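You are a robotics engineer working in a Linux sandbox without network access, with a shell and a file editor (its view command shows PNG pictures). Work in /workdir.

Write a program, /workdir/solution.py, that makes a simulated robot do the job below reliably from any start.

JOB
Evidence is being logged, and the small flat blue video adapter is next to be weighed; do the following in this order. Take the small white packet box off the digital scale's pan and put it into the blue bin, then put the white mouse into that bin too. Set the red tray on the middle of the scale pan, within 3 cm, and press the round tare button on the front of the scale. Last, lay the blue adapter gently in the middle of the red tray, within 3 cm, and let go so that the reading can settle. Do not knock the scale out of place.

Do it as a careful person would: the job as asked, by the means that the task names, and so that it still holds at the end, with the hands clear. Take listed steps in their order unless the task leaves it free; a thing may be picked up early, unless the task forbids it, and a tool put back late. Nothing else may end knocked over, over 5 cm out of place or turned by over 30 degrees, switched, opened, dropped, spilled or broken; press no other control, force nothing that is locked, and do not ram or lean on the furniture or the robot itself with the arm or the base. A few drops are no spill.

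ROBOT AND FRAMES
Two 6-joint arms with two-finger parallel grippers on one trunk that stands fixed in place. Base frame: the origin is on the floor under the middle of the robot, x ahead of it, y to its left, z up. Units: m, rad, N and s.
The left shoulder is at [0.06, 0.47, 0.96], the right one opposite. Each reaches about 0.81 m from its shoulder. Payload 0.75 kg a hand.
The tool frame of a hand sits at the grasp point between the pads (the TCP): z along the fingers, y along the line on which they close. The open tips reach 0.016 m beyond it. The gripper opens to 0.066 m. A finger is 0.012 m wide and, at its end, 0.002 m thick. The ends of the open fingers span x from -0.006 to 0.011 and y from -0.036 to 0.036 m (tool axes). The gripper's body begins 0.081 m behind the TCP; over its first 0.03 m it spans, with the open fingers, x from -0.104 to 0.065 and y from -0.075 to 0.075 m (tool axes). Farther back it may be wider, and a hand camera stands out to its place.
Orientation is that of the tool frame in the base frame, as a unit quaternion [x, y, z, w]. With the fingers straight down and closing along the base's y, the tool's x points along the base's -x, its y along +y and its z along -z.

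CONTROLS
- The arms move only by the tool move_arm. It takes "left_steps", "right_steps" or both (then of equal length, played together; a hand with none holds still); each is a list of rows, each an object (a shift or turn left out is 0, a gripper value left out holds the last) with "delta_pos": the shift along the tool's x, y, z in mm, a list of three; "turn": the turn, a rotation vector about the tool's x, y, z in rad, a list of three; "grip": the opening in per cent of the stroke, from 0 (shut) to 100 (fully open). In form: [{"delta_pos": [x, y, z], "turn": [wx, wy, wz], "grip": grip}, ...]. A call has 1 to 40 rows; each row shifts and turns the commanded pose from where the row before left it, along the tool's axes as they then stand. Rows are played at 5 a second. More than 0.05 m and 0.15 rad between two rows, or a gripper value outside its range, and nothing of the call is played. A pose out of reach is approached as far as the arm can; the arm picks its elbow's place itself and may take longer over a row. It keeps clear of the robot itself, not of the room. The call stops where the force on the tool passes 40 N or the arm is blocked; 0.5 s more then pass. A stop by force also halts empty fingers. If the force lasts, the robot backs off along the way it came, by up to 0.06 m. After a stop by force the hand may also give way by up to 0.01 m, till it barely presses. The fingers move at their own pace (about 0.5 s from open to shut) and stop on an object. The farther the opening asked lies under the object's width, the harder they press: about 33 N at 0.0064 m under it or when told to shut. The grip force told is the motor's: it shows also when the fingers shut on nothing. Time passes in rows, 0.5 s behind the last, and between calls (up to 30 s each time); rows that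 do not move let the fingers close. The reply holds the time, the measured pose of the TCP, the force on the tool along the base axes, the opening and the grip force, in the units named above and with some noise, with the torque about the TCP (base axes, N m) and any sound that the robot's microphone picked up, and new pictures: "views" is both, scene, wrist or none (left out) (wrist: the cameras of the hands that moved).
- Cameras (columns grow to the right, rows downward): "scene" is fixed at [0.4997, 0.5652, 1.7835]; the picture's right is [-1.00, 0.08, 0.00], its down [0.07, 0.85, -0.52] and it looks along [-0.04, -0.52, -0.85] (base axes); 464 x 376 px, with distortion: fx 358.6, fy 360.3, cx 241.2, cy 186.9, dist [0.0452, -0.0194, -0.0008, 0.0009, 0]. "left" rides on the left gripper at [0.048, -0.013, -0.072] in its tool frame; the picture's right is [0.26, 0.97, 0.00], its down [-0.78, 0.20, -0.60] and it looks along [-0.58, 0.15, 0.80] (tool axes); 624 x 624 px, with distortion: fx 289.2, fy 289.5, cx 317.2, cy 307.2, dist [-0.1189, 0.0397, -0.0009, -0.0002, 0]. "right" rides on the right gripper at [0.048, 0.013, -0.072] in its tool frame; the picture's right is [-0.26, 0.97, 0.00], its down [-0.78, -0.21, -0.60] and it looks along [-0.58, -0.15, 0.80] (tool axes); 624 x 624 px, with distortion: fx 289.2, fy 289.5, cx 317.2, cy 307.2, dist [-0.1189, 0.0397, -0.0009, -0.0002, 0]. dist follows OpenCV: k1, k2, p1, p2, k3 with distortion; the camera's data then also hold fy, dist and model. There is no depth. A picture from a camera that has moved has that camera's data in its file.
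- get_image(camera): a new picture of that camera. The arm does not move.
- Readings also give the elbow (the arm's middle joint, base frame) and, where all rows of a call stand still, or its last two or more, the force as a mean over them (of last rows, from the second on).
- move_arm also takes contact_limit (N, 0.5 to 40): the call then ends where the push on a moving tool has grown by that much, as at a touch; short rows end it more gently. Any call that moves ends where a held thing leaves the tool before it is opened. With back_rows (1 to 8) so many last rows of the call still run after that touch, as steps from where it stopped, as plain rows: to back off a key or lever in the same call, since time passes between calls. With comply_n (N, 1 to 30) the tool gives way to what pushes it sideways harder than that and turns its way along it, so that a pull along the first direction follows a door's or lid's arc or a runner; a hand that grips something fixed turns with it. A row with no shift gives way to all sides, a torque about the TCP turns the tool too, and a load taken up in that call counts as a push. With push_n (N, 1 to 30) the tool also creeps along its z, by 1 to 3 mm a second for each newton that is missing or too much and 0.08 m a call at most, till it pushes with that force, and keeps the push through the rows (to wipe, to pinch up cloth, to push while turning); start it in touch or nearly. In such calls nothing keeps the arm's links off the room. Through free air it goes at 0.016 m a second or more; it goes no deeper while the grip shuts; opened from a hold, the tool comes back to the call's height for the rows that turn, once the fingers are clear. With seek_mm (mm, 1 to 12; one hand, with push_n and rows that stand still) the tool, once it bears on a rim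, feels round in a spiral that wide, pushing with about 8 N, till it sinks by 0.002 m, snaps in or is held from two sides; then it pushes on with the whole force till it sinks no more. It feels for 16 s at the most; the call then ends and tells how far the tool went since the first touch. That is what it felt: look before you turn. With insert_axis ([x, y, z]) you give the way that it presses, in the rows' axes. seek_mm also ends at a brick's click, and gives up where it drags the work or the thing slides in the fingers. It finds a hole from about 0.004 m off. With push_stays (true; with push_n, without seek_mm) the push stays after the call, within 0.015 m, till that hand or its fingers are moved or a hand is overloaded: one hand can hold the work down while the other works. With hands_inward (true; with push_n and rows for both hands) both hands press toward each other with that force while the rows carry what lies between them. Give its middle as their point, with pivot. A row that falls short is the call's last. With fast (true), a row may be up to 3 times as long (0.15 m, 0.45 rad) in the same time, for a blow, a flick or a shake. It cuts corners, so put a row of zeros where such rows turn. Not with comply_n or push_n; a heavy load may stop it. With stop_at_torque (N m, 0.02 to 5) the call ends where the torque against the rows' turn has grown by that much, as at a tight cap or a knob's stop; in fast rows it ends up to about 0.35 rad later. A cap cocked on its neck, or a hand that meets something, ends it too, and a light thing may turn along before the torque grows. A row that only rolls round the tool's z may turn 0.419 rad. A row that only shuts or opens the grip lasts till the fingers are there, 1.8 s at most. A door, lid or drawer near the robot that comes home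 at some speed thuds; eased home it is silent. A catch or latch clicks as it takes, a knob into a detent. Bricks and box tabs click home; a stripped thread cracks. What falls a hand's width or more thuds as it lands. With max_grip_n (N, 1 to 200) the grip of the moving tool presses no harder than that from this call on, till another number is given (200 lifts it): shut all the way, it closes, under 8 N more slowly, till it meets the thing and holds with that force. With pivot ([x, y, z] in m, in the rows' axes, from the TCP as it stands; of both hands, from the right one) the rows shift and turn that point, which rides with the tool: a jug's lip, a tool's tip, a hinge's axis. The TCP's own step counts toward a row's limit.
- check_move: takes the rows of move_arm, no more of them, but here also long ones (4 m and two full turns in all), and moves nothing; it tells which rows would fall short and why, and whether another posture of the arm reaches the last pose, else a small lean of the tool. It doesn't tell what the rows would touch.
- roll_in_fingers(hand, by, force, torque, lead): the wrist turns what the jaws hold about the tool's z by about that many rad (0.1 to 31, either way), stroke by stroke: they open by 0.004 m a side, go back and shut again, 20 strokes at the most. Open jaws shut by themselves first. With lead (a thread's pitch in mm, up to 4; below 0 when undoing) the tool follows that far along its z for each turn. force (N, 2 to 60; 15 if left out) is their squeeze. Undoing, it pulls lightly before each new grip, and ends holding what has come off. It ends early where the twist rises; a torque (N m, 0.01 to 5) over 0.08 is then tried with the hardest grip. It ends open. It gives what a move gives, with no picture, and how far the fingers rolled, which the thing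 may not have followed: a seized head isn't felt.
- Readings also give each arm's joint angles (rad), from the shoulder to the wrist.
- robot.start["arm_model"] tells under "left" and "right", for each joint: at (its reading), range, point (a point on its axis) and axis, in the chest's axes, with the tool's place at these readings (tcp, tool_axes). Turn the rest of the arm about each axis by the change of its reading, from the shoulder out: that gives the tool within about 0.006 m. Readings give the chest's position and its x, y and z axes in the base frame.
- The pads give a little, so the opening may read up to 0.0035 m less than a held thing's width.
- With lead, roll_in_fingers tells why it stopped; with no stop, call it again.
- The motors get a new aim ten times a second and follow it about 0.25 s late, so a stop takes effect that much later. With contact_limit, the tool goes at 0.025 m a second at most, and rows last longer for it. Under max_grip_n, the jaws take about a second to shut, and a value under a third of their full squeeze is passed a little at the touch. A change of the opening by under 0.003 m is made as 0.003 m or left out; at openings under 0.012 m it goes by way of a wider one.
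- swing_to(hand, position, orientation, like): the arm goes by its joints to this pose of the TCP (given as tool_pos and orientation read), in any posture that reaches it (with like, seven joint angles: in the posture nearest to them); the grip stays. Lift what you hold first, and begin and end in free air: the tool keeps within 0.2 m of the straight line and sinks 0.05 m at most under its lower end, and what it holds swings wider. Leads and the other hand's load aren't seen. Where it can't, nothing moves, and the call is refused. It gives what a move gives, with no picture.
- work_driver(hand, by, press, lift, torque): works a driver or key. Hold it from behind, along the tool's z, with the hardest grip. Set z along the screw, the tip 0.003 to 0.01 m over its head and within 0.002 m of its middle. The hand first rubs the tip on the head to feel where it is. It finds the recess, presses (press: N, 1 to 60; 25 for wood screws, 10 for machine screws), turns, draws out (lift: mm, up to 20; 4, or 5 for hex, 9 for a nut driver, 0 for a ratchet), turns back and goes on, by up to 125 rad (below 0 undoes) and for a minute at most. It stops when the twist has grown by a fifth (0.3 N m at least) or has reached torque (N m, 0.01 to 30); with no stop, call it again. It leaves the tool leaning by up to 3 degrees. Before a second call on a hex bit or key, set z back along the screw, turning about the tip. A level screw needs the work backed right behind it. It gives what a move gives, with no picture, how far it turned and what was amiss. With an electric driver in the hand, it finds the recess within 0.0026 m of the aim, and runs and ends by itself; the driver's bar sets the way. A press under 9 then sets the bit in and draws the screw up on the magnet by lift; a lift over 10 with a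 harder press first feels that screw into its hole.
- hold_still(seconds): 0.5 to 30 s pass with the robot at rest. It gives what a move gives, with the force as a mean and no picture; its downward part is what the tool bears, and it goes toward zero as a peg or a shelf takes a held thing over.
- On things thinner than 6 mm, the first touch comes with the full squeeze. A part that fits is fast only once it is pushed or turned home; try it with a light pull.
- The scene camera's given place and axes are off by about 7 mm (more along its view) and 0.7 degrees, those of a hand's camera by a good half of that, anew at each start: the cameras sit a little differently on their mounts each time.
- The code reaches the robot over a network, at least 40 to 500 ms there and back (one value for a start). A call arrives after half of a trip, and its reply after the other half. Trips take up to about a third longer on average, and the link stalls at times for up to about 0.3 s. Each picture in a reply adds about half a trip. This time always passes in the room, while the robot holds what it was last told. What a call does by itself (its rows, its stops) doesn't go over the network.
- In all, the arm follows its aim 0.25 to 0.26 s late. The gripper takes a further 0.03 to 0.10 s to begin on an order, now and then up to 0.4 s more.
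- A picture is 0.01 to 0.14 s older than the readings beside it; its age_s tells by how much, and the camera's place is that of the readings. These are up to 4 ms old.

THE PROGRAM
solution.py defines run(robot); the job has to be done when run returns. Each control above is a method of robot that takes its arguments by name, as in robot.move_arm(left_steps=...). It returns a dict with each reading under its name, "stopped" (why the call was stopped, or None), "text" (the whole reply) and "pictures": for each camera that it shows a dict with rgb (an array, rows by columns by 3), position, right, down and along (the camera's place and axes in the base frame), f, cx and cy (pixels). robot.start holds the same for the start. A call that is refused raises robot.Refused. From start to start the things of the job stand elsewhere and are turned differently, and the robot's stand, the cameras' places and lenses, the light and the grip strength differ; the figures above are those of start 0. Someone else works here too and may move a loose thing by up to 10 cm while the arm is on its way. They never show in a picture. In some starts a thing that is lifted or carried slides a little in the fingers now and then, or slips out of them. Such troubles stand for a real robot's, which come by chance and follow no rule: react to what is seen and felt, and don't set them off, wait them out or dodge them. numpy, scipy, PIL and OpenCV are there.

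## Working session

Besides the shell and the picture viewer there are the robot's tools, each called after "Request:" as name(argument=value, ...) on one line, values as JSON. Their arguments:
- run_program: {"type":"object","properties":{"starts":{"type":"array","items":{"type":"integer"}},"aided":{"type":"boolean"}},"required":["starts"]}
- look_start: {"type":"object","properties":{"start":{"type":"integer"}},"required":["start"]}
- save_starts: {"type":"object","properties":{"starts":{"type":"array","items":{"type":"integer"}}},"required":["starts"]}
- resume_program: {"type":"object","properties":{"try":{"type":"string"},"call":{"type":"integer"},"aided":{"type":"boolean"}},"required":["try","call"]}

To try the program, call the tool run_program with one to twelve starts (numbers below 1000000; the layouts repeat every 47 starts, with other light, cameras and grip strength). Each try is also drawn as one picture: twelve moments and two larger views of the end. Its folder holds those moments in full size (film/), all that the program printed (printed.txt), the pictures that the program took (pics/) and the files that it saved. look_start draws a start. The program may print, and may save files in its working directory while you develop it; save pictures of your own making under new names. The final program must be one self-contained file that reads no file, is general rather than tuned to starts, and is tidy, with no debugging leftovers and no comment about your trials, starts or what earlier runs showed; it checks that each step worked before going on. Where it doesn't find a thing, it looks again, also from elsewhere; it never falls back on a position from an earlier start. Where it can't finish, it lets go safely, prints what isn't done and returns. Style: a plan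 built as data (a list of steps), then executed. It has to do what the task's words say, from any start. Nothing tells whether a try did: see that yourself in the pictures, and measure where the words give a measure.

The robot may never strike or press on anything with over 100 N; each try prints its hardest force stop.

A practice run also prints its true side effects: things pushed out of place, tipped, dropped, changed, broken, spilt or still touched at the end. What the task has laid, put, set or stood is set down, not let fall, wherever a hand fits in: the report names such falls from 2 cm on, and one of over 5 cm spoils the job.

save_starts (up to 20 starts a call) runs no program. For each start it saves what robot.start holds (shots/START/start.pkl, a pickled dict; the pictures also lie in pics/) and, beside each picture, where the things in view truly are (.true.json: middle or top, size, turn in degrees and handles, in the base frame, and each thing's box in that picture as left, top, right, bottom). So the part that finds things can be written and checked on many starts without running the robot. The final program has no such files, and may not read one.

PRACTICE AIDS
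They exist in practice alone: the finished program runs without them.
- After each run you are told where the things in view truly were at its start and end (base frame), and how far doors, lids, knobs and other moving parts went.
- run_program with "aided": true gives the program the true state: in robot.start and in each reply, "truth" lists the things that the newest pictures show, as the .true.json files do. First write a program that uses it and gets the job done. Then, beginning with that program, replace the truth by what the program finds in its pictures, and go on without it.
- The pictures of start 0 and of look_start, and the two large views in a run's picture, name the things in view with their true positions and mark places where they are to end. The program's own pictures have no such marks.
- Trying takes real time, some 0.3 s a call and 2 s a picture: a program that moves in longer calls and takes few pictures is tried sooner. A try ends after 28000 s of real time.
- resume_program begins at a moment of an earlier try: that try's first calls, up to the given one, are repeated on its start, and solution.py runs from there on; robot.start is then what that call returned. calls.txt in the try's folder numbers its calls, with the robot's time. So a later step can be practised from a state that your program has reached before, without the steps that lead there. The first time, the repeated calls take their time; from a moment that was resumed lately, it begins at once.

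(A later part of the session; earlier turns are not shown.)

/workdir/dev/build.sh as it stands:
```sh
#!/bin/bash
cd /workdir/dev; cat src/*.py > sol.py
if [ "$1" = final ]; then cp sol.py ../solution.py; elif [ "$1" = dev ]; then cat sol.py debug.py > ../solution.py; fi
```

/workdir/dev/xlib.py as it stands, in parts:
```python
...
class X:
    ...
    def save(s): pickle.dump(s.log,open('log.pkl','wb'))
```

Request:
run_program(starts=[100,105,110,115,120,125,130,135,140,145,150,155], aided=false)

```text
start 100: the program ran to its end; ended at 553 s after 176 calls; force stops 0; side effects: none; picture: runs/017_start100/film.png
truly, at the start (base frame, m): screen wipes box middle [0.56, 0.09, 1.0], turned 180.0 degrees; parts bin middle [0.686, -0.144, 0.885], turned 3.0 degrees; mouse middle [0.38, -0.135, 0.857], turned -174.0 degrees; reject tray middle [0.488, -0.284, 0.852], turned 180.0 degrees; parcel scale pan top [0.56, 0.16, 0.945], turned -90.0 degrees; parcel scale tare button middle [0.396, 0.1, 0.904], slid to -0.0 (shut 0.0, open 0.002); video adapter middle [0.516, 0.427, 0.848], turned -80.0 degrees; note pad middle [0.5, 0.75, 0.87], turned -160.0 degrees
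truly, at the end (base frame, m): screen wipes box middle [0.681, -0.088, 0.899], turned 12.0 degrees; parts bin middle [0.687, -0.144, 0.885], turned 4.0 degrees; mouse middle [0.683, -0.188, 0.861], turned 97.0 degrees; reject tray middle [0.563, 0.155, 0.957], turned 152.0 degrees; parcel scale pan top [0.56, 0.16, 0.945], turned -90.0 degrees; parcel scale tare button middle [0.396, 0.1, 0.904], slid to -0.0 (shut 0.0, open 0.002); video adapter middle [0.564, 0.16, 0.956], turned -163.0 degrees; mouse middle [0.57, -0.55, 0.857], turned -95.0 degrees
truly, parts that move: parcel scale tare button slides from 0 (shut) to 2 (open) mm: -0 at the start, -0 to 2 on the way, -0 at the end; second near repair desk laptop lid turns from 0 (shut) to 130 (open) degrees: -0 at the start, -0 to -0 on the way, -0 at the end
put the tray on the scale: the tray is not where it was

start 105: the program ran to its end; ended at 487 s after 171 calls; force stops 0; side effects: none; picture: runs/017_start105/film.png
truly, at the start (base frame, m): screen wipes box middle [0.51, 0.09, 1.0], turned 180.0 degrees; parts bin middle [0.604, -0.119, 0.885], turned -80.0 degrees; mouse middle [0.361, -0.076, 0.857], turned -169.0 degrees; reject tray middle [0.42, -0.298, 0.852], turned 180.0 degrees; parcel scale pan top [0.51, 0.16, 0.945], turned -90.0 degrees; parcel scale tare button middle [0.346, 0.1, 0.904], slid to -0.0 (shut 0.0, open 0.002); video adapter middle [0.502, 0.395, 0.848], turned -63.0 degrees; parcel scale middle [0.49, 0.16, 1.05], turned -90.0 degrees
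truly, at the end (base frame, m): screen wipes box middle [0.653, -0.096, 0.899], turned 15.0 degrees; parts bin middle [0.604, -0.119, 0.885], turned -80.0 degrees; mouse middle [0.561, -0.129, 0.861], turned 136.0 degrees; reject tray middle [0.511, 0.158, 0.957], turned -38.0 degrees; parcel scale pan top [0.51, 0.16, 0.945], turned -90.0 degrees; parcel scale tare button middle [0.346, 0.1, 0.904], slid to -0.0 (shut 0.0, open 0.002); video adapter middle [0.511, 0.157, 0.956], turned 142.0 degrees; mouse middle [0.52, -0.55, 0.857], turned -95.0 degrees; parcel scale middle [0.49, 0.16, 1.05], turned -90.0 degrees
truly, parts that move: parcel scale tare button slides from 0 (shut) to 2 (open) mm: -0 at the start, -0 to 2 on the way, -0 at the end; second near repair desk laptop lid turns from 0 (shut) to 130 (open) degrees: -0 at the start, -0 to -0 on the way, -0 at the end
put the adapter into the tray: the tray is not where it was

start 110: the program ran to its end; ended at 316 s after 118 calls; force stops 0; side effects: none; picture: runs/017_start110/film.png
truly, at the start (base frame, m): screen wipes box middle [0.51, 0.04, 1.0], turned 180.0 degrees; parts bin middle [0.522, -0.196, 0.885], turned -9.0 degrees; mouse middle [0.352, -0.265, 0.857], turned -19.0 degrees; reject tray middle [0.425, -0.381, 0.852], turned 180.0 degrees; parcel scale pan top [0.51, 0.11, 0.945], turned -90.0 degrees; parcel scale tare button middle [0.346, 0.05, 0.904], slid to -0.0 (shut 0.0, open 0.002); video adapter middle [0.429, 0.399, 0.848], turned 176.0 degrees; parcel scale middle [0.49, 0.11, 1.05], turned -90.0 degrees
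truly, at the end (base frame, m): screen wipes box middle [0.532, -0.148, 0.899], turned 175.0 degrees; parts bin middle [0.522, -0.196, 0.885], turned -9.0 degrees; mouse middle [0.487, -0.228, 0.861], turned 33.0 degrees; reject tray middle [0.511, 0.112, 0.957], turned 115.0 degrees; parcel scale pan top [0.51, 0.11, 0.945], turned -90.0 degrees; parcel scale tare button middle [0.346, 0.05, 0.904], slid to -0.0 (shut 0.0, open 0.002); video adapter middle [0.511, 0.114, 0.956], turned -66.0 degrees; mouse middle [0.52, -0.6, 0.857], turned -95.0 degrees
truly, parts that move: parcel scale tare button slides from 0 (shut) to 2 (open) mm: -0 at the start, -0 to 2 on the way, -0 at the end; second near repair desk laptop lid turns from 0 (shut) to 130 (open) degrees: -0 at the start, -0 to -0 on the way, -0 at the end

start 115: the program ran to its end; ended at 350 s after 116 calls; force stops 0; side effects: none; picture: runs/017_start115/film.png
truly, at the start (base frame, m): screen wipes box middle [0.51, 0.04, 1.0], turned 180.0 degrees; parts bin middle [0.568, -0.174, 0.885], turned 97.0 degrees; mouse middle [0.402, -0.222, 0.857], turned -176.0 degrees; reject tray middle [0.426, -0.404, 0.852], turned 180.0 degrees; parcel scale pan top [0.51, 0.11, 0.945], turned -90.0 degrees; parcel scale tare button middle [0.346, 0.05, 0.904], slid to -0.0 (shut 0.0, open 0.002); video adapter middle [0.532, 0.371, 0.848], turned -86.0 degrees; note pad middle [0.45, 0.7, 0.87], turned -160.0 degrees; parcel scale middle [0.49, 0.11, 1.05], turned -90.0 degrees; second near repair desk laptop lid middle [0.57, 0.67, 0.864], turned to -0.0 degrees (shut 0.0, open 130.0); laptop middle [0.57, 0.67, 0.849], turned -176.0 degrees; laptop power adapter middle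 [0.63, 0.66, 0.887], turned -172.0 degrees
truly, at the end (base frame, m): screen wipes box middle [0.618, -0.154, 0.899], turned -173.0 degrees; parts bin middle [0.568, -0.174, 0.885], turned 97.0 degrees; mouse middle [0.528, -0.184, 0.861], turned 125.0 degrees; reject tray middle [0.503, 0.101, 0.957], turned -65.0 degrees; parcel scale pan top [0.51, 0.11, 0.945], turned -90.0 degrees; parcel scale tare button middle [0.346, 0.05, 0.904], slid to -0.0 (shut 0.0, open 0.002); video adapter middle [0.503, 0.101, 0.956], turned -65.0 degrees; note pad middle [0.45, 0.7, 0.87], turned -160.0 degrees; mouse middle [0.52, -0.6, 0.857], turned -95.0 degrees; second near repair desk laptop lid middle [0.57, 0.67, 0.864], turned to -0.0 degrees (shut 0.0, open 130.0); laptop middle [0.57, 0.67, 0.849], turned -176.0 degrees
truly, parts that move: parcel scale tare button slides from 0 (shut) to 2 (open) mm: -0 at the start, -0 to 2 on the way, -0 at the end; second near repair desk laptop lid turns from 0 (shut) to 130 (open) degrees: -0 at the start, -0 to -0 on the way, -0 at the end

start 120: the program ran to its end; ended at 589 s after 172 calls; force stops 0; side effects: none; picture: runs/017_start120/film.png
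truly, at the start (base frame, m): screen wipes box middle [0.56, 0.09, 1.0], turned 180.0 degrees; parts bin middle [0.651, -0.111, 0.885], turned 87.0 degrees; mouse middle [0.464, -0.131, 0.857], turned -83.0 degrees; reject tray middle [0.482, -0.358, 0.852], turned 180.0 degrees; parcel scale pan top [0.56, 0.16, 0.945], turned -90.0 degrees; parcel scale tare button middle [0.396, 0.1, 0.904], slid to -0.0 (shut 0.0, open 0.002); video adapter middle [0.518, 0.394, 0.848], turned 43.0 degrees; note pad middle [0.5, 0.75, 0.87], turned -160.0 degrees
truly, at the end (base frame, m): screen wipes box middle [0.695, -0.132, 0.899], turned -120.0 degrees; parts bin middle [0.651, -0.111, 0.885], turned 87.0 degrees; mouse middle [0.617, -0.115, 0.861], turned -99.0 degrees; reject tray middle [0.56, 0.159, 0.957], turned -44.0 degrees; parcel scale pan top [0.56, 0.16, 0.945], turned -90.0 degrees; parcel scale tare button middle [0.396, 0.1, 0.904], slid to -0.0 (shut 0.0, open 0.002); video adapter middle [0.559, 0.159, 0.956], turned 119.0 degrees; mouse middle [0.57, -0.55, 0.857], turned -95.0 degrees; note pad middle [0.5, 0.75, 0.87], turned -160.0 degrees
truly, parts that move: parcel scale tare button slides from 0 (shut) to 2 (open) mm: -0 at the start, -0 to 2 on the way, -0 at the end; second near repair desk laptop lid turns from 0 (shut) to 130 (open) degrees: -0 at the start, -0 to -0 on the way, -0 at the end
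put the mouse into the bin: the mouse is not where it was

start 125: the program ran to its end; ended at 257 s after 82 calls; force stops 0; side effects: none; picture: runs/017_start125/film.png
truly, at the start (base frame, m): screen wipes box middle [0.51, 0.24, 1.0], turned 180.0 degrees; parts bin middle [0.604, -0.054, 0.885], turned 5.0 degrees; mouse middle [0.367, 0.065, 0.857], turned 144.0 degrees; reject tray middle [0.401, -0.104, 0.852], turned 180.0 degrees; parcel scale pan top [0.51, 0.31, 0.945], turned -90.0 degrees; parcel scale tare button middle [0.346, 0.25, 0.904], slid to -0.0 (shut 0.0, open 0.002); video adapter middle [0.534, 0.514, 0.848], turned -109.0 degrees; parcel scale middle [0.49, 0.31, 1.05], turned -90.0 degrees; tied power cable middle [0.64, -0.6, 1.199], turned -175.0 degrees; mouse middle [0.52, -0.4, 0.857], turned -95.0 degrees; desktop computer middle [0.675, -0.6, 1.015], turned -90.0 degrees
truly, at the end (base frame, m): screen wipes box middle [0.597, -0.014, 0.899], turned 149.0 degrees; parts bin middle [0.604, -0.054, 0.885], turned 5.0 degrees; mouse middle [0.367, 0.065, 0.857], turned 144.0 degrees; reject tray middle [0.401, -0.104, 0.852], turned 180.0 degrees; parcel scale pan top [0.51, 0.31, 0.945], turned -90.0 degrees; video adapter middle [0.534, 0.514, 0.848], turned -109.0 degrees; parcel scale middle [0.49, 0.31, 1.05], turned -90.0 degrees; mouse middle [0.52, -0.4, 0.857], turned -95.0 degrees; tied power cable middle [0.64, -0.6, 1.199], turned -175.0 degrees; desktop computer middle [0.675, -0.6, 1.015], turned -90.0 degrees
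truly, parts that move: parcel scale tare button slides from 0 (shut) to 2 (open) mm: -0 at the start, -0 to -0 on the way, -0 at the end
put the mouse into the bin: no hand gets the mouse there
put the mouse into the bin: no hand gets the mouse there
put the mouse into the bin: no hand gets the mouse there
put the mouse into the bin: no hand gets the mouse there
put the mouse into the bin: no hand gets the mouse there
put the mouse into the bin: no hand gets the mouse there
put the mouse into the bin: no hand gets the mouse there
not done: put the mouse into the bin; put the tray on the scale; press the tare button; put the adapter into the tray

start 130: the program ran to its end; ended at 420 s after 132 calls; force stops 0; side effects: none; picture: runs/017_start130/film.png
truly, at the start (base frame, m): screen wipes box middle [0.51, 0.04, 1.0], turned 180.0 degrees; parts bin middle [0.625, -0.185, 0.885], turned 0.0 degrees; mouse middle [0.421, -0.119, 0.857], turned -107.0 degrees; reject tray middle [0.435, -0.372, 0.852], turned -180.0 degrees; parcel scale pan top [0.51, 0.11, 0.945], turned -90.0 degrees; parcel scale tare button middle [0.346, 0.05, 0.904], slid to -0.0 (shut 0.0, open 0.002); video adapter middle [0.502, 0.367, 0.848], turned -21.0 degrees; parcel scale middle [0.49, 0.11, 1.05], turned -90.0 degrees
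truly, at the end (base frame, m): screen wipes box middle [0.608, -0.134, 0.899], turned -94.0 degrees; parts bin middle [0.625, -0.185, 0.885], turned 0.0 degrees; mouse middle [0.626, -0.228, 0.861], turned 141.0 degrees; reject tray middle [0.509, 0.113, 0.957], turned 114.0 degrees; parcel scale pan top [0.51, 0.11, 0.945], turned -90.0 degrees; parcel scale tare button middle [0.346, 0.05, 0.904], slid to -0.0 (shut 0.0, open 0.002); video adapter middle [0.51, 0.114, 0.956], turned 115.0 degrees; mouse middle [0.52, -0.6, 0.857], turned -95.0 degrees; second near repair desk laptop lid middle [0.57, 0.67, 0.864], turned to -0.0 degrees (shut 0.0, open 130.0)
truly, parts that move: parcel scale tare button slides from 0 (shut) to 2 (open) mm: -0 at the start, -0 to 2 on the way, -0 at the end; second near repair desk laptop lid turns from 0 (shut) to 130 (open) degrees: -0 at the start, -0 to -0 on the way, -0 at the end
put the box into the bin: the box is not where it was
put the mouse into the bin: the mouse is not where it was

start 135: the program ran to its end; ended at 464 s after 154 calls; force stops 2, the hardest at 40 N; side effects: none; picture: runs/017_start135/film.png
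truly, at the start (base frame, m): screen wipes box middle [0.51, 0.09, 1.0], turned 180.0 degrees; parts bin middle [0.594, -0.121, 0.885], turned 93.0 degrees; mouse middle [0.368, -0.17, 0.857], turned -90.0 degrees; reject tray middle [0.406, -0.264, 0.852], turned 180.0 degrees; parcel scale pan top [0.51, 0.16, 0.945], turned -90.0 degrees; parcel scale tare button middle [0.346, 0.1, 0.904], slid to -0.0 (shut 0.0, open 0.002); video adapter middle [0.419, 0.402, 0.848], turned -155.0 degrees; note pad middle [0.45, 0.75, 0.87], turned -160.0 degrees; parcel scale middle [0.49, 0.16, 1.05], turned -90.0 degrees; second near repair desk laptop lid middle [0.57, 0.72, 0.864], turned to -0.0 degrees (shut 0.0, open 130.0); laptop middle [0.57, 0.72, 0.849], turned -176.0 degrees
truly, at the end (base frame, m): screen wipes box middle [0.644, -0.09, 0.899], turned 5.0 degrees; parts bin middle [0.594, -0.121, 0.885], turned 93.0 degrees; mouse middle [0.557, -0.132, 0.861], turned -94.0 degrees; reject tray middle [0.508, 0.157, 0.957], turned -115.0 degrees; parcel scale pan top [0.51, 0.16, 0.945], turned -90.0 degrees; parcel scale tare button middle [0.346, 0.1, 0.904], slid to -0.0 (shut 0.0, open 0.002); video adapter middle [0.508, 0.157, 0.956], turned -115.0 degrees; mouse middle [0.52, -0.55, 0.857], turned -95.0 degrees; parcel scale middle [0.49, 0.16, 1.05], turned -90.0 degrees
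truly, parts that move: parcel scale tare button slides from 0 (shut) to 2 (open) mm: -0 at the start, -0 to 2 on the way, -0 at the end; second near repair desk laptop lid turns from 0 (shut) to 130 (open) degrees: -0 at the start, -0 to -0 on the way, -0 at the end

start 140: the program ran to its end; ended at 423 s after 141 calls; force stops 0; side effects: none; picture: runs/017_start140/film.png
truly, at the start (base frame, m): screen wipes box middle [0.51, 0.04, 1.0], turned 180.0 degrees; parts bin middle [0.609, -0.217, 0.885], turned -174.0 degrees; mouse middle [0.349, -0.218, 0.857], turned -101.0 degrees; reject tray middle [0.422, -0.408, 0.852], turned 180.0 degrees; parcel scale pan top [0.51, 0.11, 0.945], turned -90.0 degrees; parcel scale tare button middle [0.346, 0.05, 0.904], slid to -0.0 (shut 0.0, open 0.002); video adapter middle [0.504, 0.335, 0.848], turned 177.0 degrees; note pad middle [0.45, 0.7, 0.87], turned -160.0 degrees; parcel scale middle [0.49, 0.11, 1.05], turned -90.0 degrees; second near repair desk laptop lid middle [0.57, 0.67, 0.864], turned to -0.0 degrees (shut 0.0, open 130.0); laptop middle [0.57, 0.67, 0.849], turned -176.0 degrees; laptop power adapter middle [0.63, 0.66, 0.887], turned -172.0 degrees
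truly, at the end (base frame, m): screen wipes box middle [0.6, -0.157, 0.899], turned -172.0 degrees; parts bin middle [0.609, -0.217, 0.885], turned -174.0 degrees; mouse middle [0.612, -0.257, 0.861], turned 163.0 degrees; reject tray middle [0.509, 0.107, 0.957], turned 172.0 degrees; parcel scale pan top [0.51, 0.11, 0.945], turned -90.0 degrees; parcel scale tare button middle [0.346, 0.05, 0.904], slid to -0.0 (shut 0.0, open 0.002); video adapter middle [0.512, 0.108, 0.956], turned 173.0 degrees; mouse middle [0.52, -0.6, 0.857], turned -95.0 degrees; second near repair desk laptop lid middle [0.57, 0.67, 0.864], turned to -0.0 degrees (shut 0.0, open 130.0); laptop middle [0.57, 0.67, 0.849], turned -176.0 degrees
truly, parts that move: parcel scale tare button slides from 0 (shut) to 2 (open) mm: -0 at the start, -0 to 2 on the way, -0 at the end; second near repair desk laptop lid turns from 0 (shut) to 130 (open) degrees: -0 at the start, -0 to -0 on the way, -0 at the end
put the box into the bin: the box slipped out of the fingers
put the mouse into the bin: the mouse is not where it was
put the tray on the scale: the tray is not where it was

start 145: the program ran to its end; ended at 305 s after 119 calls; force stops 1, the hardest at 40 N; side effects: none; picture: runs/017_start145/film.png
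truly, at the start (base frame, m): screen wipes box middle [0.51, 0.04, 1.0], turned 180.0 degrees; parts bin middle [0.58, -0.17, 0.885], turned 180.0 degrees; mouse middle [0.399, -0.152, 0.857], turned -35.0 degrees; reject tray middle [0.407, -0.332, 0.852], turned 180.0 degrees; parcel scale pan top [0.51, 0.11, 0.945], turned -90.0 degrees; parcel scale tare button middle [0.346, 0.05, 0.904], slid to -0.0 (shut 0.0, open 0.002); video adapter middle [0.533, 0.394, 0.848], turned -108.0 degrees; note pad middle [0.45, 0.7, 0.87], turned -160.0 degrees; parcel scale middle [0.49, 0.11, 1.05], turned -90.0 degrees; second near repair desk laptop lid middle [0.57, 0.67, 0.864], turned to -0.0 degrees (shut 0.0, open 130.0); laptop middle [0.57, 0.67, 0.849], turned -176.0 degrees; laptop power adapter middle [0.63, 0.66, 0.887], turned -172.0 degrees
truly, at the end (base frame, m): screen wipes box middle [0.567, -0.116, 0.899], turned -91.0 degrees; parts bin middle [0.58, -0.17, 0.885], turned 180.0 degrees; mouse middle [0.578, -0.212, 0.861], turned -23.0 degrees; reject tray middle [0.507, 0.111, 0.957], turned -113.0 degrees; parcel scale pan top [0.51, 0.11, 0.945], turned -90.0 degrees; parcel scale tare button middle [0.346, 0.05, 0.904], slid to -0.0 (shut 0.0, open 0.002); video adapter middle [0.509, 0.111, 0.956], turned -113.0 degrees; note pad middle [0.45, 0.7, 0.87], turned -160.0 degrees; mouse middle [0.52, -0.6, 0.857], turned -95.0 degrees; second near repair desk laptop lid middle [0.57, 0.67, 0.864], turned to -0.0 degrees (shut 0.0, open 130.0); laptop middle [0.57, 0.67, 0.849], turned -176.0 degrees; laptop power adapter middle [0.63, 0.66, 0.887], turned -172.0 degrees
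truly, parts that move: parcel scale tare button slides from 0 (shut) to 2 (open) mm: -0 at the start, -0 to 2 on the way, -0 at the end; second near repair desk laptop lid turns from 0 (shut) to 130 (open) degrees: -0 at the start, -0 to -0 on the way, -0 at the end

start 150: the program ran to its end; ended at 344 s after 123 calls; force stops 0; side effects: none; picture: runs/017_start150/film.png
truly, at the start (base frame, m): screen wipes box middle [0.51, 0.04, 1.0], turned 180.0 degrees; parts bin middle [0.631, -0.214, 0.885], turned -160.0 degrees; mouse middle [0.409, -0.154, 0.857], turned 54.0 degrees; reject tray middle [0.415, -0.37, 0.852], turned 180.0 degrees; parcel scale pan top [0.51, 0.11, 0.945], turned -90.0 degrees; parcel scale tare button middle [0.346, 0.05, 0.904], slid to -0.0 (shut 0.0, open 0.002); video adapter middle [0.432, 0.36, 0.848], turned -9.0 degrees; note pad middle [0.45, 0.7, 0.87], turned -160.0 degrees; second near repair desk laptop lid middle [0.57, 0.67, 0.864], turned to -0.0 degrees (shut 0.0, open 130.0); parcel scale middle [0.49, 0.11, 1.05], turned -90.0 degrees; laptop middle [0.57, 0.67, 0.849], turned -176.0 degrees; laptop power adapter middle [0.63, 0.66, 0.887], turned -172.0 degrees
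truly, at the end (base frame, m): screen wipes box middle [0.64, -0.263, 0.899], turned 178.0 degrees; parts bin middle [0.63, -0.211, 0.885], turned -160.0 degrees; mouse middle [0.607, -0.175, 0.861], turned 91.0 degrees; reject tray middle [0.509, 0.109, 0.957], turned -112.0 degrees; parcel scale pan top [0.51, 0.11, 0.945], turned -90.0 degrees; parcel scale tare button middle [0.346, 0.05, 0.904], slid to -0.0 (shut 0.0, open 0.002); video adapter middle [0.508, 0.108, 0.956], turned 68.0 degrees; mouse middle [0.52, -0.6, 0.857], turned -95.0 degrees; second near repair desk laptop lid middle [0.57, 0.67, 0.864], turned to -0.0 degrees (shut 0.0, open 130.0); laptop middle [0.57, 0.67, 0.849], turned -176.0 degrees
truly, parts that move: parcel scale tare button slides from 0 (shut) to 2 (open) mm: -0 at the start, -0 to 2 on the way, -0 at the end; second near repair desk laptop lid turns from 0 (shut) to 130 (open) degrees: -0 at the start, -0 to -0 on the way, -0 at the end

start 155: the program ran to its end; ended at 296 s after 117 calls; force stops 0; side effects: none; picture: runs/017_start155/film.png
truly, at the start (base frame, m): screen wipes box middle [0.51, 0.04, 1.0], turned 180.0 degrees; parts bin middle [0.623, -0.227, 0.885], turned -78.0 degrees; mouse middle [0.35, -0.118, 0.857], turned -109.0 degrees; reject tray middle [0.397, -0.344, 0.852], turned 180.0 degrees; parcel scale pan top [0.51, 0.11, 0.945], turned -90.0 degrees; parcel scale tare button middle [0.346, 0.05, 0.904], slid to -0.0 (shut 0.0, open 0.002); video adapter middle [0.483, 0.41, 0.848], turned -86.0 degrees; parcel scale middle [0.49, 0.11, 1.05], turned -90.0 degrees
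truly, at the end (base frame, m): screen wipes box middle [0.677, -0.246, 0.899], turned 165.0 degrees; parts bin middle [0.623, -0.227, 0.885], turned -78.0 degrees; mouse middle [0.593, -0.234, 0.861], turned -57.0 degrees; reject tray middle [0.51, 0.109, 0.957], turned -114.0 degrees; parcel scale pan top [0.51, 0.11, 0.945], turned -90.0 degrees; parcel scale tare button middle [0.346, 0.05, 0.904], slid to -0.0 (shut 0.0, open 0.002); video adapter middle [0.51, 0.107, 0.956], turned -114.0 degrees; mouse middle [0.52, -0.6, 0.857], turned -95.0 degrees; second near repair desk laptop lid middle [0.57, 0.67, 0.864], turned to -0.0 degrees (shut 0.0, open 130.0)
truly, parts that move: parcel scale tare button slides from 0 (shut) to 2 (open) mm: -0 at the start, -0 to 2 on the way, -0 at the end; second near repair desk laptop lid turns from 0 (shut) to 130 (open) degrees: -0 at the start, -0 to -0 on the way, -0 at the end
```

```bash
cd /workdir; ls runs/017_start125 runs/017_start125/pics | head -80; cat runs/017_start125/calls.txt | cut -c1-170 | tail -60; ls -d runs/*start31; cat dev/rp.py
```

```text
runs/017_start125:
calls.txt
film
film.png
pics
printed.txt
solution.py

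runs/017_start125/pics:
000_left.json
000_left.png
000_right.json
000_right.png
000_scene.json
000_scene.png
004_scene.json
004_scene.png
005_right.json
005_right.png
006_scene.json
006_scene.png
007_left.json
007_left.png
008_scene.json
008_scene.png
009_scene.json
009_scene.png
011_left.json
011_left.png
014_left.json
014_left.png
018_right.json
018_right.png
022_left.json
022_left.png
026_left.json
026_left.png
032_left.json
032_left.png
035_left.json
035_left.png
036_scene.json
036_scene.png
041_left.json
041_left.png
047_left.json
047_left.png
051_right.json
051_right.png
053_right.json
053_right.png
056_right.json
056_right.png
058_right.json
058_right.png
061_right.json
061_right.png
063_right.json
063_right.png
065_right.json
065_right.png
068_right.json
068_right.png
070_right.json
070_right.png
072_right.json
072_right.png
075_right.json
075_right.png
077_right.json
077_right.png
079_right.json
079_right.png
082_right.json
082_right.png
084_right.json
084_right.png
086_right.json
086_right.png
089_right.json
23 98.7 s move_arm
24 100.5 s move_arm
25 102.4 s move_arm
26 102.5 s get_image
27 128.1 s move_arm
28 128.3 s get_image
29 129.6 s get_image
30 132.9 s move_arm
31 135.9 s move_arm
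32 137.6 s move_arm
33 137.7 s get_image
34 139.4 s move_arm
35 142.2 s move_arm
36 143.5 s move_arm
37 146.5 s move_arm
38 146.7 s get_image
39 156.2 s move_arm
40 160.0 s move_arm
41 160.1 s get_image
42 163.4 s move_arm
43 163.6 s get_image
44 168.2 s move_arm
45 168.3 s get_image
46 173.8 s move_arm
47 173.9 s get_image
48 180.1 s move_arm
49 180.3 s get_image
50 184.1 s move_arm
51 184.3 s get_image
52 189.0 s move_arm
53 189.1 s get_image
54 192.3 s move_arm
55 192.4 s get_image
56 196.2 s move_arm
57 196.4 s get_image
58 201.2 s move_arm
59 201.4 s get_image
60 205.3 s move_arm
61 205.4 s get_image
62 209.4 s move_arm
63 209.6 s get_image
64 214.6 s move_arm
65 214.7 s get_image
66 217.5 s move_arm
67 217.6 s get_image
68 221.8 s move_arm
69 221.9 s get_image
70 226.4 s move_arm
71 226.5 s get_image
72 229.7 s move_arm
73 229.8 s get_image
74 234.4 s move_arm
75 234.5 s get_image
76 239.8 s move_arm
77 239.9 s get_image
78 246.8 s move_arm
79 246.9 s get_image
80 251.0 s move_arm
81 251.1 s get_image
82 257.1 s move_arm
runs/010_start31
runs/012_start31
"""replay perception up to the first grip"""
from y10 import *
import re,sys,ast
from multiprocessing import Pool
class R:
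    Refused=KeyError
    def get_image(s,camera): return s.reps[camera]
def state(cell,T):
    e=cell.estimate;out='';D=[]
    for n in SHAPES:
        if n in e.anchors and n in T:
            g=gap(T[n],e.pose(n));d=(middle(n,e.pose(n))-middle(n,T[n]))*1000 if n!='scale' else g[:3]*1000
            out+=' %s(%.0f %.0f)'%(n[:3],*d[:2])
            if n!='adapter': D.append(d[:2])
    D=np.array(D)
    return out,length(D[:,None]-D[None]).max()
def replay(r,verbose=False):
    sol.RANDOM=np.random.default_rng(1)
    C=load(r);T=truth(C[0][2]['truth']);log=open(r+'/dbg.txt').read()
    looks={int(m[1]):ast.literal_eval(m[2]) for m in re.finditer(r'^#(\d+) look \w+ (\[.*?\])',log,re.M)}
    planned=[int(m[1]) for m in re.finditer(r'^plan.*\n\s*#(\d+)',log,re.M)][0]
    rob=R();rob.start=C[0][2];cell=Cell(rob);out=[]
    first=[i for i,c in enumerate(C) if c[0]=='get_image'];nsur=first.index(next(i for i in first if C[i][1]['camera']=='left'))+1
    for i in range(1,first[0]): cell.read(C[i][2])
    rob.reps={C[i][1]['camera']:C[i][2] for i in first[:nsur]}
    for i in first[:nsur]: truth(C[i][2].get('truth') or [],T)
    cell.park=lambda s:None
    Survey().carry_out(cell);cell.sought={}
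    o,w=state(cell,T);out.append('%s survey %.0f %s'%(r[8:],w,o));W=[w]
    for i in range(first[nsur-1]+1,len(C)):
        k,kw,rep=C[i]
        if k=='move_arm':
            if 'max_grip_n' in kw: break
            cell.read(rep);continue
        if i not in looks: continue
        truth(rep.get('truth') or [],T)
        if i<planned:
            for n in looks[i]:
                if n in cell.estimate.anchors: cell.doubt(n)
        rob.reps={kw['camera']:rep};v=cell.look(kw['camera'],looks[i]);cell.sought={}
        o,w=state(cell,T);W.append(w);out.append('   #%d %s %s %.0f %s %s'%(i,kw['camera'],looks[i],w,o,' '.join(n[:3]+'!'*(not x) for n,x in v.items() if 'finger' not in n)))
    return '\n'.join(out) if verbose else '%s %s | %s'%(r[8:],np.round(W).astype(int),o)
if __name__=='__main__':
    runs=sum([sorted(glob.glob('../runs/'+a)) for a in sys.argv[1:]],[])
    if len(runs)==1: print(replay(runs[0],True))
    else:
        with Pool(2) as p:
            for o in p.imap(replay,runs): print(o,flush=True)
```

View /workdir/runs/017_start125/film.png

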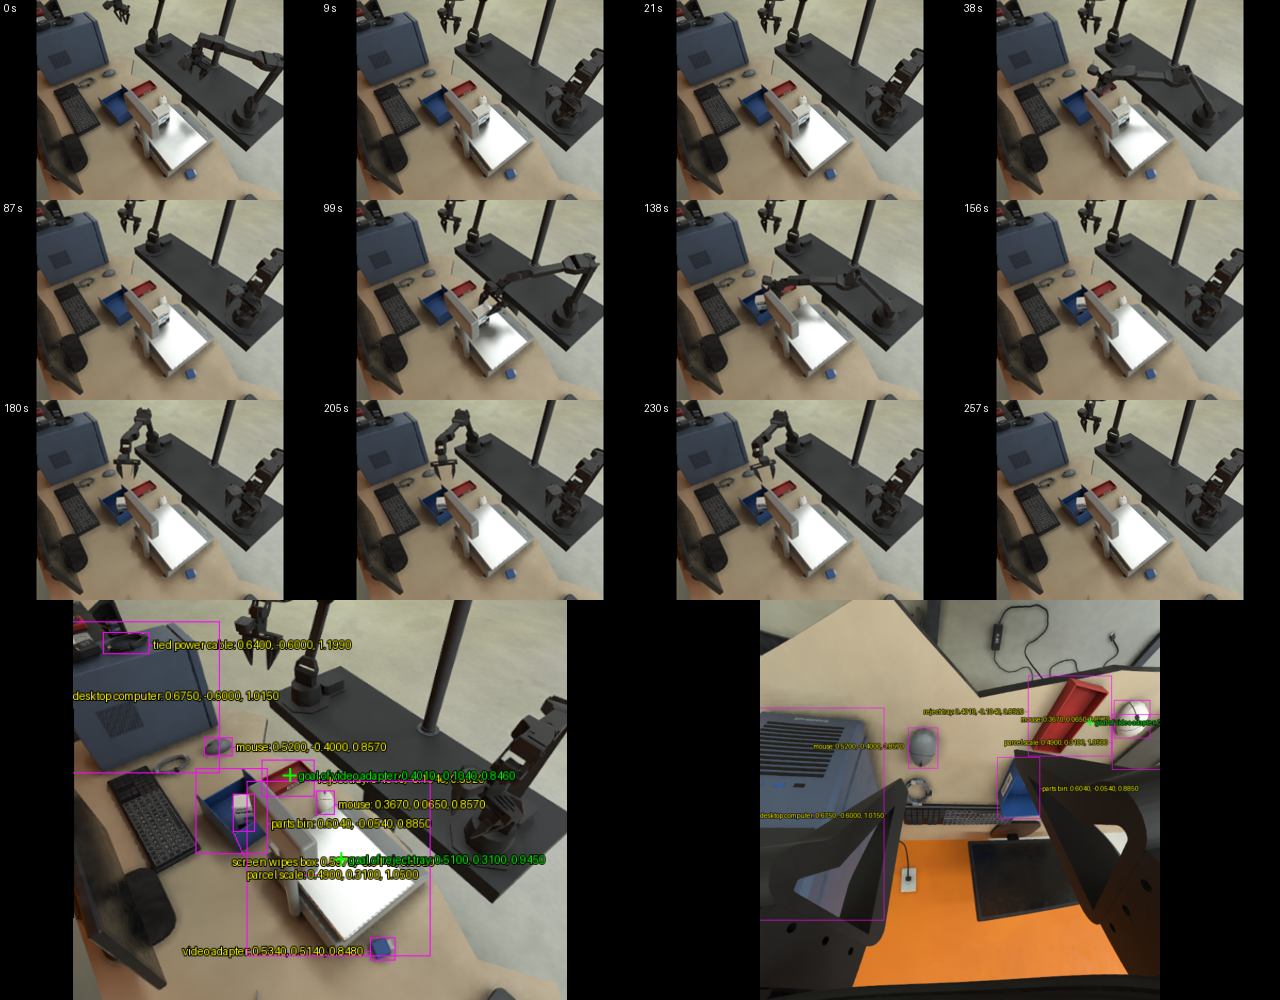

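```bash
cd /workdir/dev && cat y10.py | head -40; cat ana2.py | head -40; cat z6.py; grep -n "^plan\|setback\|: " ../runs/012_start31/dbg.txt | cut -c1-220 | grep -n "plan" | head -20; cat ../runs/012_start31/printed.txt; cat debug.py
```

```text
from ana2 import *
import glob
def load(r):
    C=pickle.load(open(r+'/calls.pkl','rb'))
    for c in C:
        for p in c[2].get('pictures',{}).values(): p['rgb']=cv2.imdecode(p['rgb'],1)
    return C
if __name__=='__main__':
  items=[];SHAPES['bin']=Shape(open_box(BIN_HALF,BIN_HEIGHT,BIN_FLOOR,0.004,0.0495),'blue',step=0.007)
  for r in sorted(glob.glob('../runs/013*'))[:10]:
    C=load(r);e0=fresh(C[0][2]);T={};last=C[0][2]
    for i,(k,kw,rep) in enumerate(C):
        truth(rep.get('truth') or [],T)
        if k=='move_arm': last=rep
        if k!='get_image' or kw['camera']=='scene' or 'bin' not in T: continue
        h=kw['camera'];pic=Picture(h,rep['pictures'][h])
        if length(pic.pose[:3,3]-(T['bin']@frame([0,-0.1,0.05]))[:3,3])>0.2: continue
        e=copy.deepcopy(e0)
        for s in SHOULDERS: e.read_arm(s,read(last,s));e.openings[s]=last[s+'_gripper_width']
        e.put('bin',T['bin'],spreads(0.001,0.3))
        fits=[];v=View(pic,e)
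        for g in [None]+v.guesses(['bin'])+v.guesses(['bin']): fits.append(View(pic,e).fit(['bin'],g))
        b=max(fits,key=lambda f:f.merit)
        if b.seen_share['bin']>0.15: items.append((pic,e,b.estimate.errors,r,i))
  print()
  for fh,w,g,dh in [(0.0495,0.004,0,0),(0.0495,0.005,0,0),(0.0495,0.0045,0,0),(0.0495,0.004,0.001,0),(0.0495,0.004,-0.001,0),(0.0495,0.004,0,0.001),(0.0495,0.004,0,-0.001),(0.0485,0.004,0,0),(0.0503,0.004,0,0)]:
    SHAPES['bin']=Shape(open_box(BIN_HALF+g,BIN_HEIGHT+dh,BIN_FLOOR,w,fh),'blue',step=0.007)
    m=0;sup=[]
    for pic,e,er,r,i in items:
        f=View(pic,e).fit(['bin'],er)
        if 'bin' in f.found_edges:
            m+=np.minimum(f.found_edges['bin'].pull(f.bodies()['bin'][1],1.0)[1],1).mean();sup.append(f.support['bin'])
    print(fh,w,g,dh,'%.3f %.3f'%(m/len(items),np.mean(sup)))
from sol import *
import sol,pickle,json,time
np.set_printoptions(precision=3,suppress=True,linewidth=200)
NAMES={'parcel scale':'scale','parts bin':'bin','reject tray':'tray','screen wipes box':'box','mouse':'mouse','video adapter':'adapter'}
def truth(things,out=None):
    out={} if out is None else out
    for t in things:
        n=NAMES.get(t['name'])
        if n is None: continue
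        if n=='mouse' and abs(t['centre'][0]-0.52)<0.06 and t['yaw']==-95 and t['centre'][1]<-0.35: continue
        T=frame([*t['centre'][:2],t['foot_top_z'][0]],about(2,np.radians(t['yaw'])))
        if n=='scale': T=T@frame([0,0.02,0],about(2,np.pi/2))
        if n=='adapter': T=T@frame([0,0.006,0])
        out[n]=T
    return out
def shot(s):
    T={}
    for c in['scene','left','right']: truth(json.load(open(f'/workdir/shots/{s}/pics/000_{c}.true.json'))['things'],T)
    return pickle.load(open(f'/workdir/shots/{s}/start.pkl','rb')),T
def read(rep,h): return frame(rep[h+'_tool_pos'],Rotation.from_quat(rep[h+'_orientation']).as_matrix())
def fresh(st):
    e=Estimate()
    for h in SHOULDERS:
        e.read_arm(h,read(st,h));e.openings[h]=st[h+'_gripper_width'];e.mounts[h]=inv(read(st,h))@Picture(h,st['pictures'][h]).pose
    return e
def draw(view,z=1,names=None):
    pic=view.picture
    im=cv2.resize(pic.rgb[...,::-1],None,fx=z,fy=z,interpolation=cv2.INTER_CUBIC);B=view.bodies()
    for n,e in view.edges(names or list(B)).items():
        e.search(4);tot=e.pull(B[n][1],1.5)[1]
        for u,f,o in zip(e.pixels,tot,e.outline): cv2.circle(im,tuple(np.round((u+.5)*z-.5).astype(int)),1,((0,255,0) if o else (255,255,0)) if f>0.2 else (255,0,255),-1)
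    return im
def err(n,a,b):
    g=gap(b,a);per={'box':180,'tray':180}.get(n,360);y=(np.degrees(g[5])+per/2)%per-per/2
    return '%4.0f %4.0f %3.0f %4.0f'%(*(g[:3]*1000),y)
from ana2 import *
import sys
from multiprocessing import Pool
def best_take(tr,poses):
    R=np.random.default_rng(0);c=R.uniform(-1,1,(2500,14));k=tr.take(c,poses)[2]
    for step in np.geomspace(0.4,0.03,10):
        o=np.argsort(k)[:20];c,k=c[o],k[o]
        t=np.clip(np.repeat(c,15,0)+R.normal(size=(300,14))*step*(R.random((300,14))<0.5),-1,1)
        c,k=np.vstack([c,t]),np.r_[k,tr.take(t,poses)[2]]
    return k.min()
def gapto(name,pose,T):
    P=apply(pose,SHAPES[name].points);P[:,2]=DESK_TOP+0.02
    return min(SHAPES[n].distance(T[n],P).min() for n in T if n!=name and n!='box')
def one(s):
    st,T=shot(s);R=np.random.default_rng(s);out=[]
    if len(T)<6: return out
    for name in sys.argv[1:]:
        P=dict(T)
        if name!='box': del P['box']
        if name in('tray','adapter'): del P['mouse']
        if name=='adapter': del P['tray']
        n=0
        for _ in range(200):
            a=R.uniform(-np.pi,np.pi);d=R.uniform(0.055,0.095)
            pose=shift(T[name],np.array([np.cos(a),np.sin(a),0])*d)
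            if np.cos(a)<-0.2 or gapto(name,pose,P)<0.012: continue
            if (np.abs(apply(inv(T['bin']),pose[None,:3,3])[0,:2])<BIN_HALF).all(): continue
            Q={**P,name:pose}
            sides=[h for h in SHOULDERS if length((pose[:3,3]-SHOULDERS[h])[:2])<0.76]
            ks=[min(best_take(Transfer(h,name,'bin',False,**kw),Q) for h in sides) for kw in KW(name)]
            out.append((name,s,pose[:2,3].round(3),round(gapto(name,pose,P),3),np.round(ks,1)));n+=1
            if n==3: break
    return out
KW=lambda name:[dict(style=i) for i in range(len(HANDLINGS[name]))]
with Pool(2) as p: res=sum(p.map(one,range(47)),[])
for name in sys.argv[1:]:
    r=[x for x in res if x[0]==name];k=np.array([x[4].min() for x in r])
    print(name,len(r),'>30: %.2f >100: %.2f >300: %.2f'%tuple((k>t).mean() for t in(30,100,300)))
    for x in r:
        if x[4].min()>100: print('   ',*x)
1:9:plan l:box>bin r:mouse>bin cost 12.4 tilt 58 target [ 0.6   -0.033  0.848] lean 2 18.6s
2:22:plan l:box>bin r:mouse>bin cost 7.7 tilt 90 target [ 0.594 -0.016  0.846] lean 1 5.2s
3:35:plan r:mouse>bin cost 7.9 tilt 19 target [ 0.631 -0.086  0.862] lean 16 6.4s
4:36:plan l:mouse>bin cost 307.0 tilt 40 target [ 0.569 -0.089  0.872] lean 31 2.2s
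5:49:plan r:mouse>bin cost 7.9 tilt 90 target [ 0.627 -0.095  0.864] lean 15 7.3s
6:63:plan l:tray>scale cost 1.3 tilt 35 target [0.515 0.313 0.945] lean 0 2.2s
7:75:plan l:tray>scale cost 0.0 tilt 90 target [0.515 0.313 0.945] lean 0 2.5s
9:98:plan l:adapter>tray cost 40.2 tilt 57 target [0.519 0.306 0.955] lean 4 9.9s
10:109:plan l:adapter>tray cost 3.0 tilt 90 target [0.519 0.306 0.956] lean 4 2.4s
put the adapter into the tray: the adapter is not where it was


# ======== development only
import pickle as _pk, time as _time, traceback as _tb
_LOG = open("dbg.txt", "w")
_CALLS = []; _STUD = []
np.set_printoptions(precision=3, suppress=True, linewidth=220)
_NAMES={'parcel scale':'scale','parts bin':'bin','reject tray':'tray','screen wipes box':'box','mouse':'mouse','video adapter':'adapter'}
_T = {}
def _d(*a): print(*a, file=_LOG, flush=True)
def _truth(things):
    for t in things or []:
        n=_NAMES.get(t['name'])
        if n is None or (n=='mouse' and abs(t['centre'][0]-0.52)<0.06 and t['yaw']==-95 and t['centre'][1]<-0.35): continue
        _T[n]=t
class _Spy:
    def __init__(s, r): s.r=r; s.start=r.start; s.Refused=r.Refused; s.n=0; s.t=0; _truth(r.start.get('truth')); _CALLS.append(('start',{},r.start))
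    def __getattr__(s, k):
        f=getattr(s.r,k)
        def g(**kw):
            rep=f(**kw); s.n+=1; _truth(rep.get('truth')); _CALLS.append((k,kw,rep)); s.t=rep.get('t',s.t)
            extra=[l for l in rep['text'].split('\n') if not l.startswith(('t:','left_','right_','left joints','right joints','chest','truth','stops so far')) and k!='get_image']
            if rep.get('stopped') or extra: _d('   #%d'%s.n,'STOP' if rep.get('stopped') else 'text',str(extra)[:170])
            return rep
        return g
def _draw(view):
    im=np.ascontiguousarray(view.picture.rgb[...,::-1]);B=view.bodies()
    for n,e in view.edges(list(B)).items():
        e.search(4);tot=e.pull(B[n][1],1.5)[1]
        for u,f,o in zip(e.pixels,tot,e.outline): cv2.circle(im,tuple(np.round(u).astype(int)),1,((0,255,0) if o else (255,255,0)) if f>0.2 else (255,0,255),-1)
    return im
def _wrap(cls,name,fn):
    old=getattr(cls,name)
    setattr(cls,name,lambda self,*a,**k: fn(old,self,*a,**k))
def _study(old,self,picture,wanted):
    _STUD.append((self.robot.n,picture.camera,list(wanted),copy.deepcopy(self.estimate.__dict__),copy.deepcopy(self.sought),self.surveyed))
    t=_time.process_time();res=old(self,picture,wanted);est=self.estimate;v=View(picture,est);B=v.bodies();out=''
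    for n,e in v.edges(list(B)).items():
        e.search(4);sup=np.where(e.spill(),-1,np.minimum(e.pull(B[n][1],1.5)[1]/0.4,1))[e.outline].mean()
        out+=' | %s%s %.2f/%.1f'%({'first finger':'0','second finger':'1'}.get(n,n[:3]),{True:'',False:'!',None:'?'}[res.get(n)],sup,e.seen_share)
        if n in _T:
            t_=_T[n];p=est.pose(n);c=middle(n,p) if n!='scale' else p[:3,3]+(-0.02,0,0.21)
            per=180 if n in('box','tray') else 360
            y=(np.degrees(np.arctan2(p[1,0],p[0,0]))-t_['yaw']-90*(n=='scale')+per/2)%per-per/2
            out+=' (%.0f %.0f %.0f y%.0f'%(*((c-t_['centre'])*1000),y)+(' t%.0f/%.0f)'%(np.degrees(np.arccos(min(1,p[2,2]))),t_['tilt']) if est.holders[n] or t_['tilt'] else ')')
    _d('#%d look %s %s %.1fs'%(self.robot.n,picture.camera,list(wanted),_time.process_time()-t)+out)
    cv2.imwrite('v%03d.jpg'%self.robot.n,_draw(v),[1,85])
    return res
_wrap(Cell,'study',_study)
def _follow(old,self,path,opening=None,touching=False,**k):
    rep=old(self,path,opening,touching,**k);g=gap(path[-1],self.tool)
    _d('   #%d t%.0f %s n%d to %s err %s %s F%s w%.1f%s'%(self.cell.robot.n,self.cell.robot.t,self.side[0],len(path),path[-1][:3,3],np.round(g[:3]*1000,1),np.round(np.degrees(length(g[3:])),1),rep[self.side+'_ft_force'],self.opening*1000,(' touch' if touching else '')+' b%.0f/%.0f e%.2f'%(*(self.bias[1:3]*1000),self.joints[2])))
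    return rep
_wrap(Arm,'follow',_follow)
def _grip(old,self,o,**k):
    old(self,o,**k);_d('   #%d grip %.0f -> %.1f force %s'%(self.cell.robot.n,o*1000,self.opening*1000,_CALLS[-1][2][self.side+'_grasp_force']))
_wrap(Arm,'grip',_grip)
_bc=best_course
def best_course(transfers,poses,start=None):
    t=_time.process_time();c=_bc(transfers,poses,start)
    _d('plan',' '.join('%s:%s>%s'%(x.side[0],x.name,x.owner) for x in transfers),'cost %.1f'%c.cost,'tilt %.0f'%np.degrees(np.arccos(-c.grasp[2,2])),'target',c.target[:3,3],'lean %.0f'%np.degrees(np.arccos(min(1,c.target[2,2]))),'%.1fs'%(_time.process_time()-t))
    return c
_init=Setback.__init__
def _sb(self,*a): _d('SETBACK',*a); _init(self,*a)
Setback.__init__=_sb
_run=run
def run(robot):
    try: _run(_Spy(robot))
    except Exception: _d(_tb.format_exc()); print(_tb.format_exc()[-600:])
    finally:
        for c in _CALLS:
            for p in c[2].get('pictures',{}).values(): p['rgb']=cv2.imencode('.png',p['rgb'],[16,1])[1]
        _pk.dump(_CALLS,open('calls.pkl','wb'));_pk.dump(_STUD,open('studies.pkl','wb'))
```

```bash
cd /workdir/runs/017_start125/pics && python3 -c "
from PIL import Image
import glob
fs=['011_left','014_left','018_right','047_left','051_right','053_right']
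im=Image.new('RGB',(1872,1248))
for i,f in enumerate(fs): im.paste(Image.open(f+'.png'),(624*(i%3),624*(i//3)))
im.resize((1560,1040)).save('/tmp/m125.png')"; cat 051_right.json
```

```text
{"position": [0.4393, -0.1537, 1.1125], "right": [-0.4039, 0.9131, 0.0559], "down": [0.4742, 0.1568, 0.8663], "along": [0.7823, 0.3764, -0.4963], "f": 289.2, "cx": 317.2, "cy": 307.2, "fy": 289.5, "dist": [-0.1189, 0.0397, -0.0009, -0.0002, 0], "model": "radial", "age_s": 0.045}
```

View /tmp/m125.png

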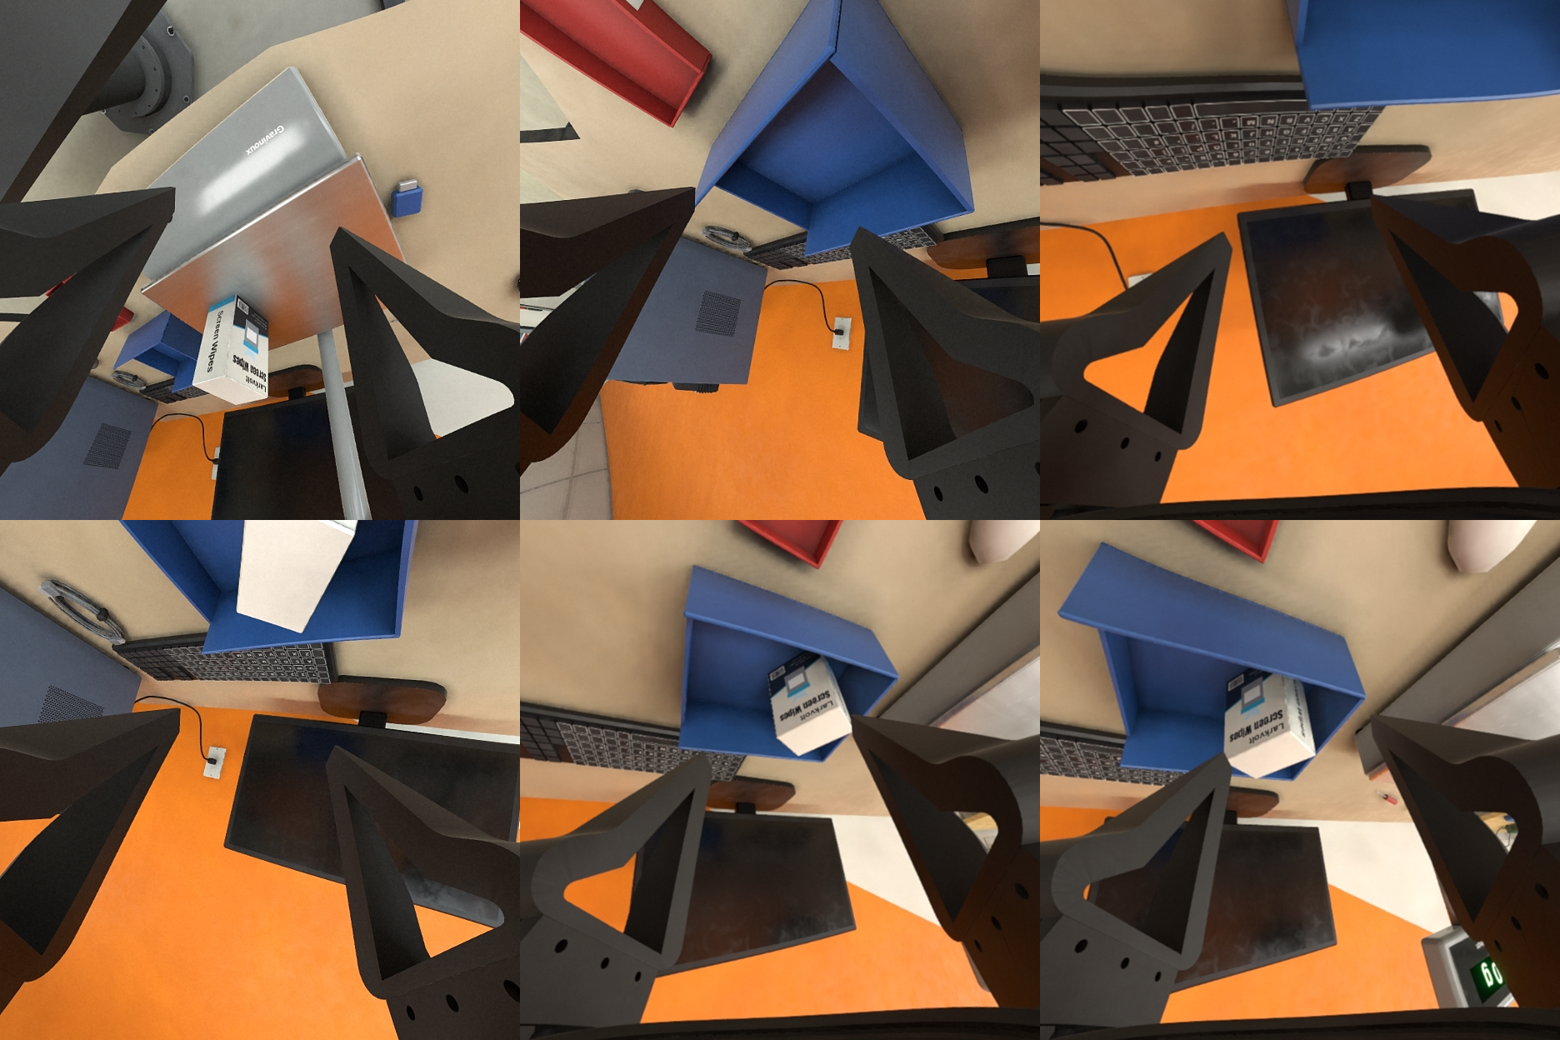

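```bash
cd /workdir && cp solution.py dev/old/final_a.py && bash dev/build.sh dev
```

```text
(no output)
```

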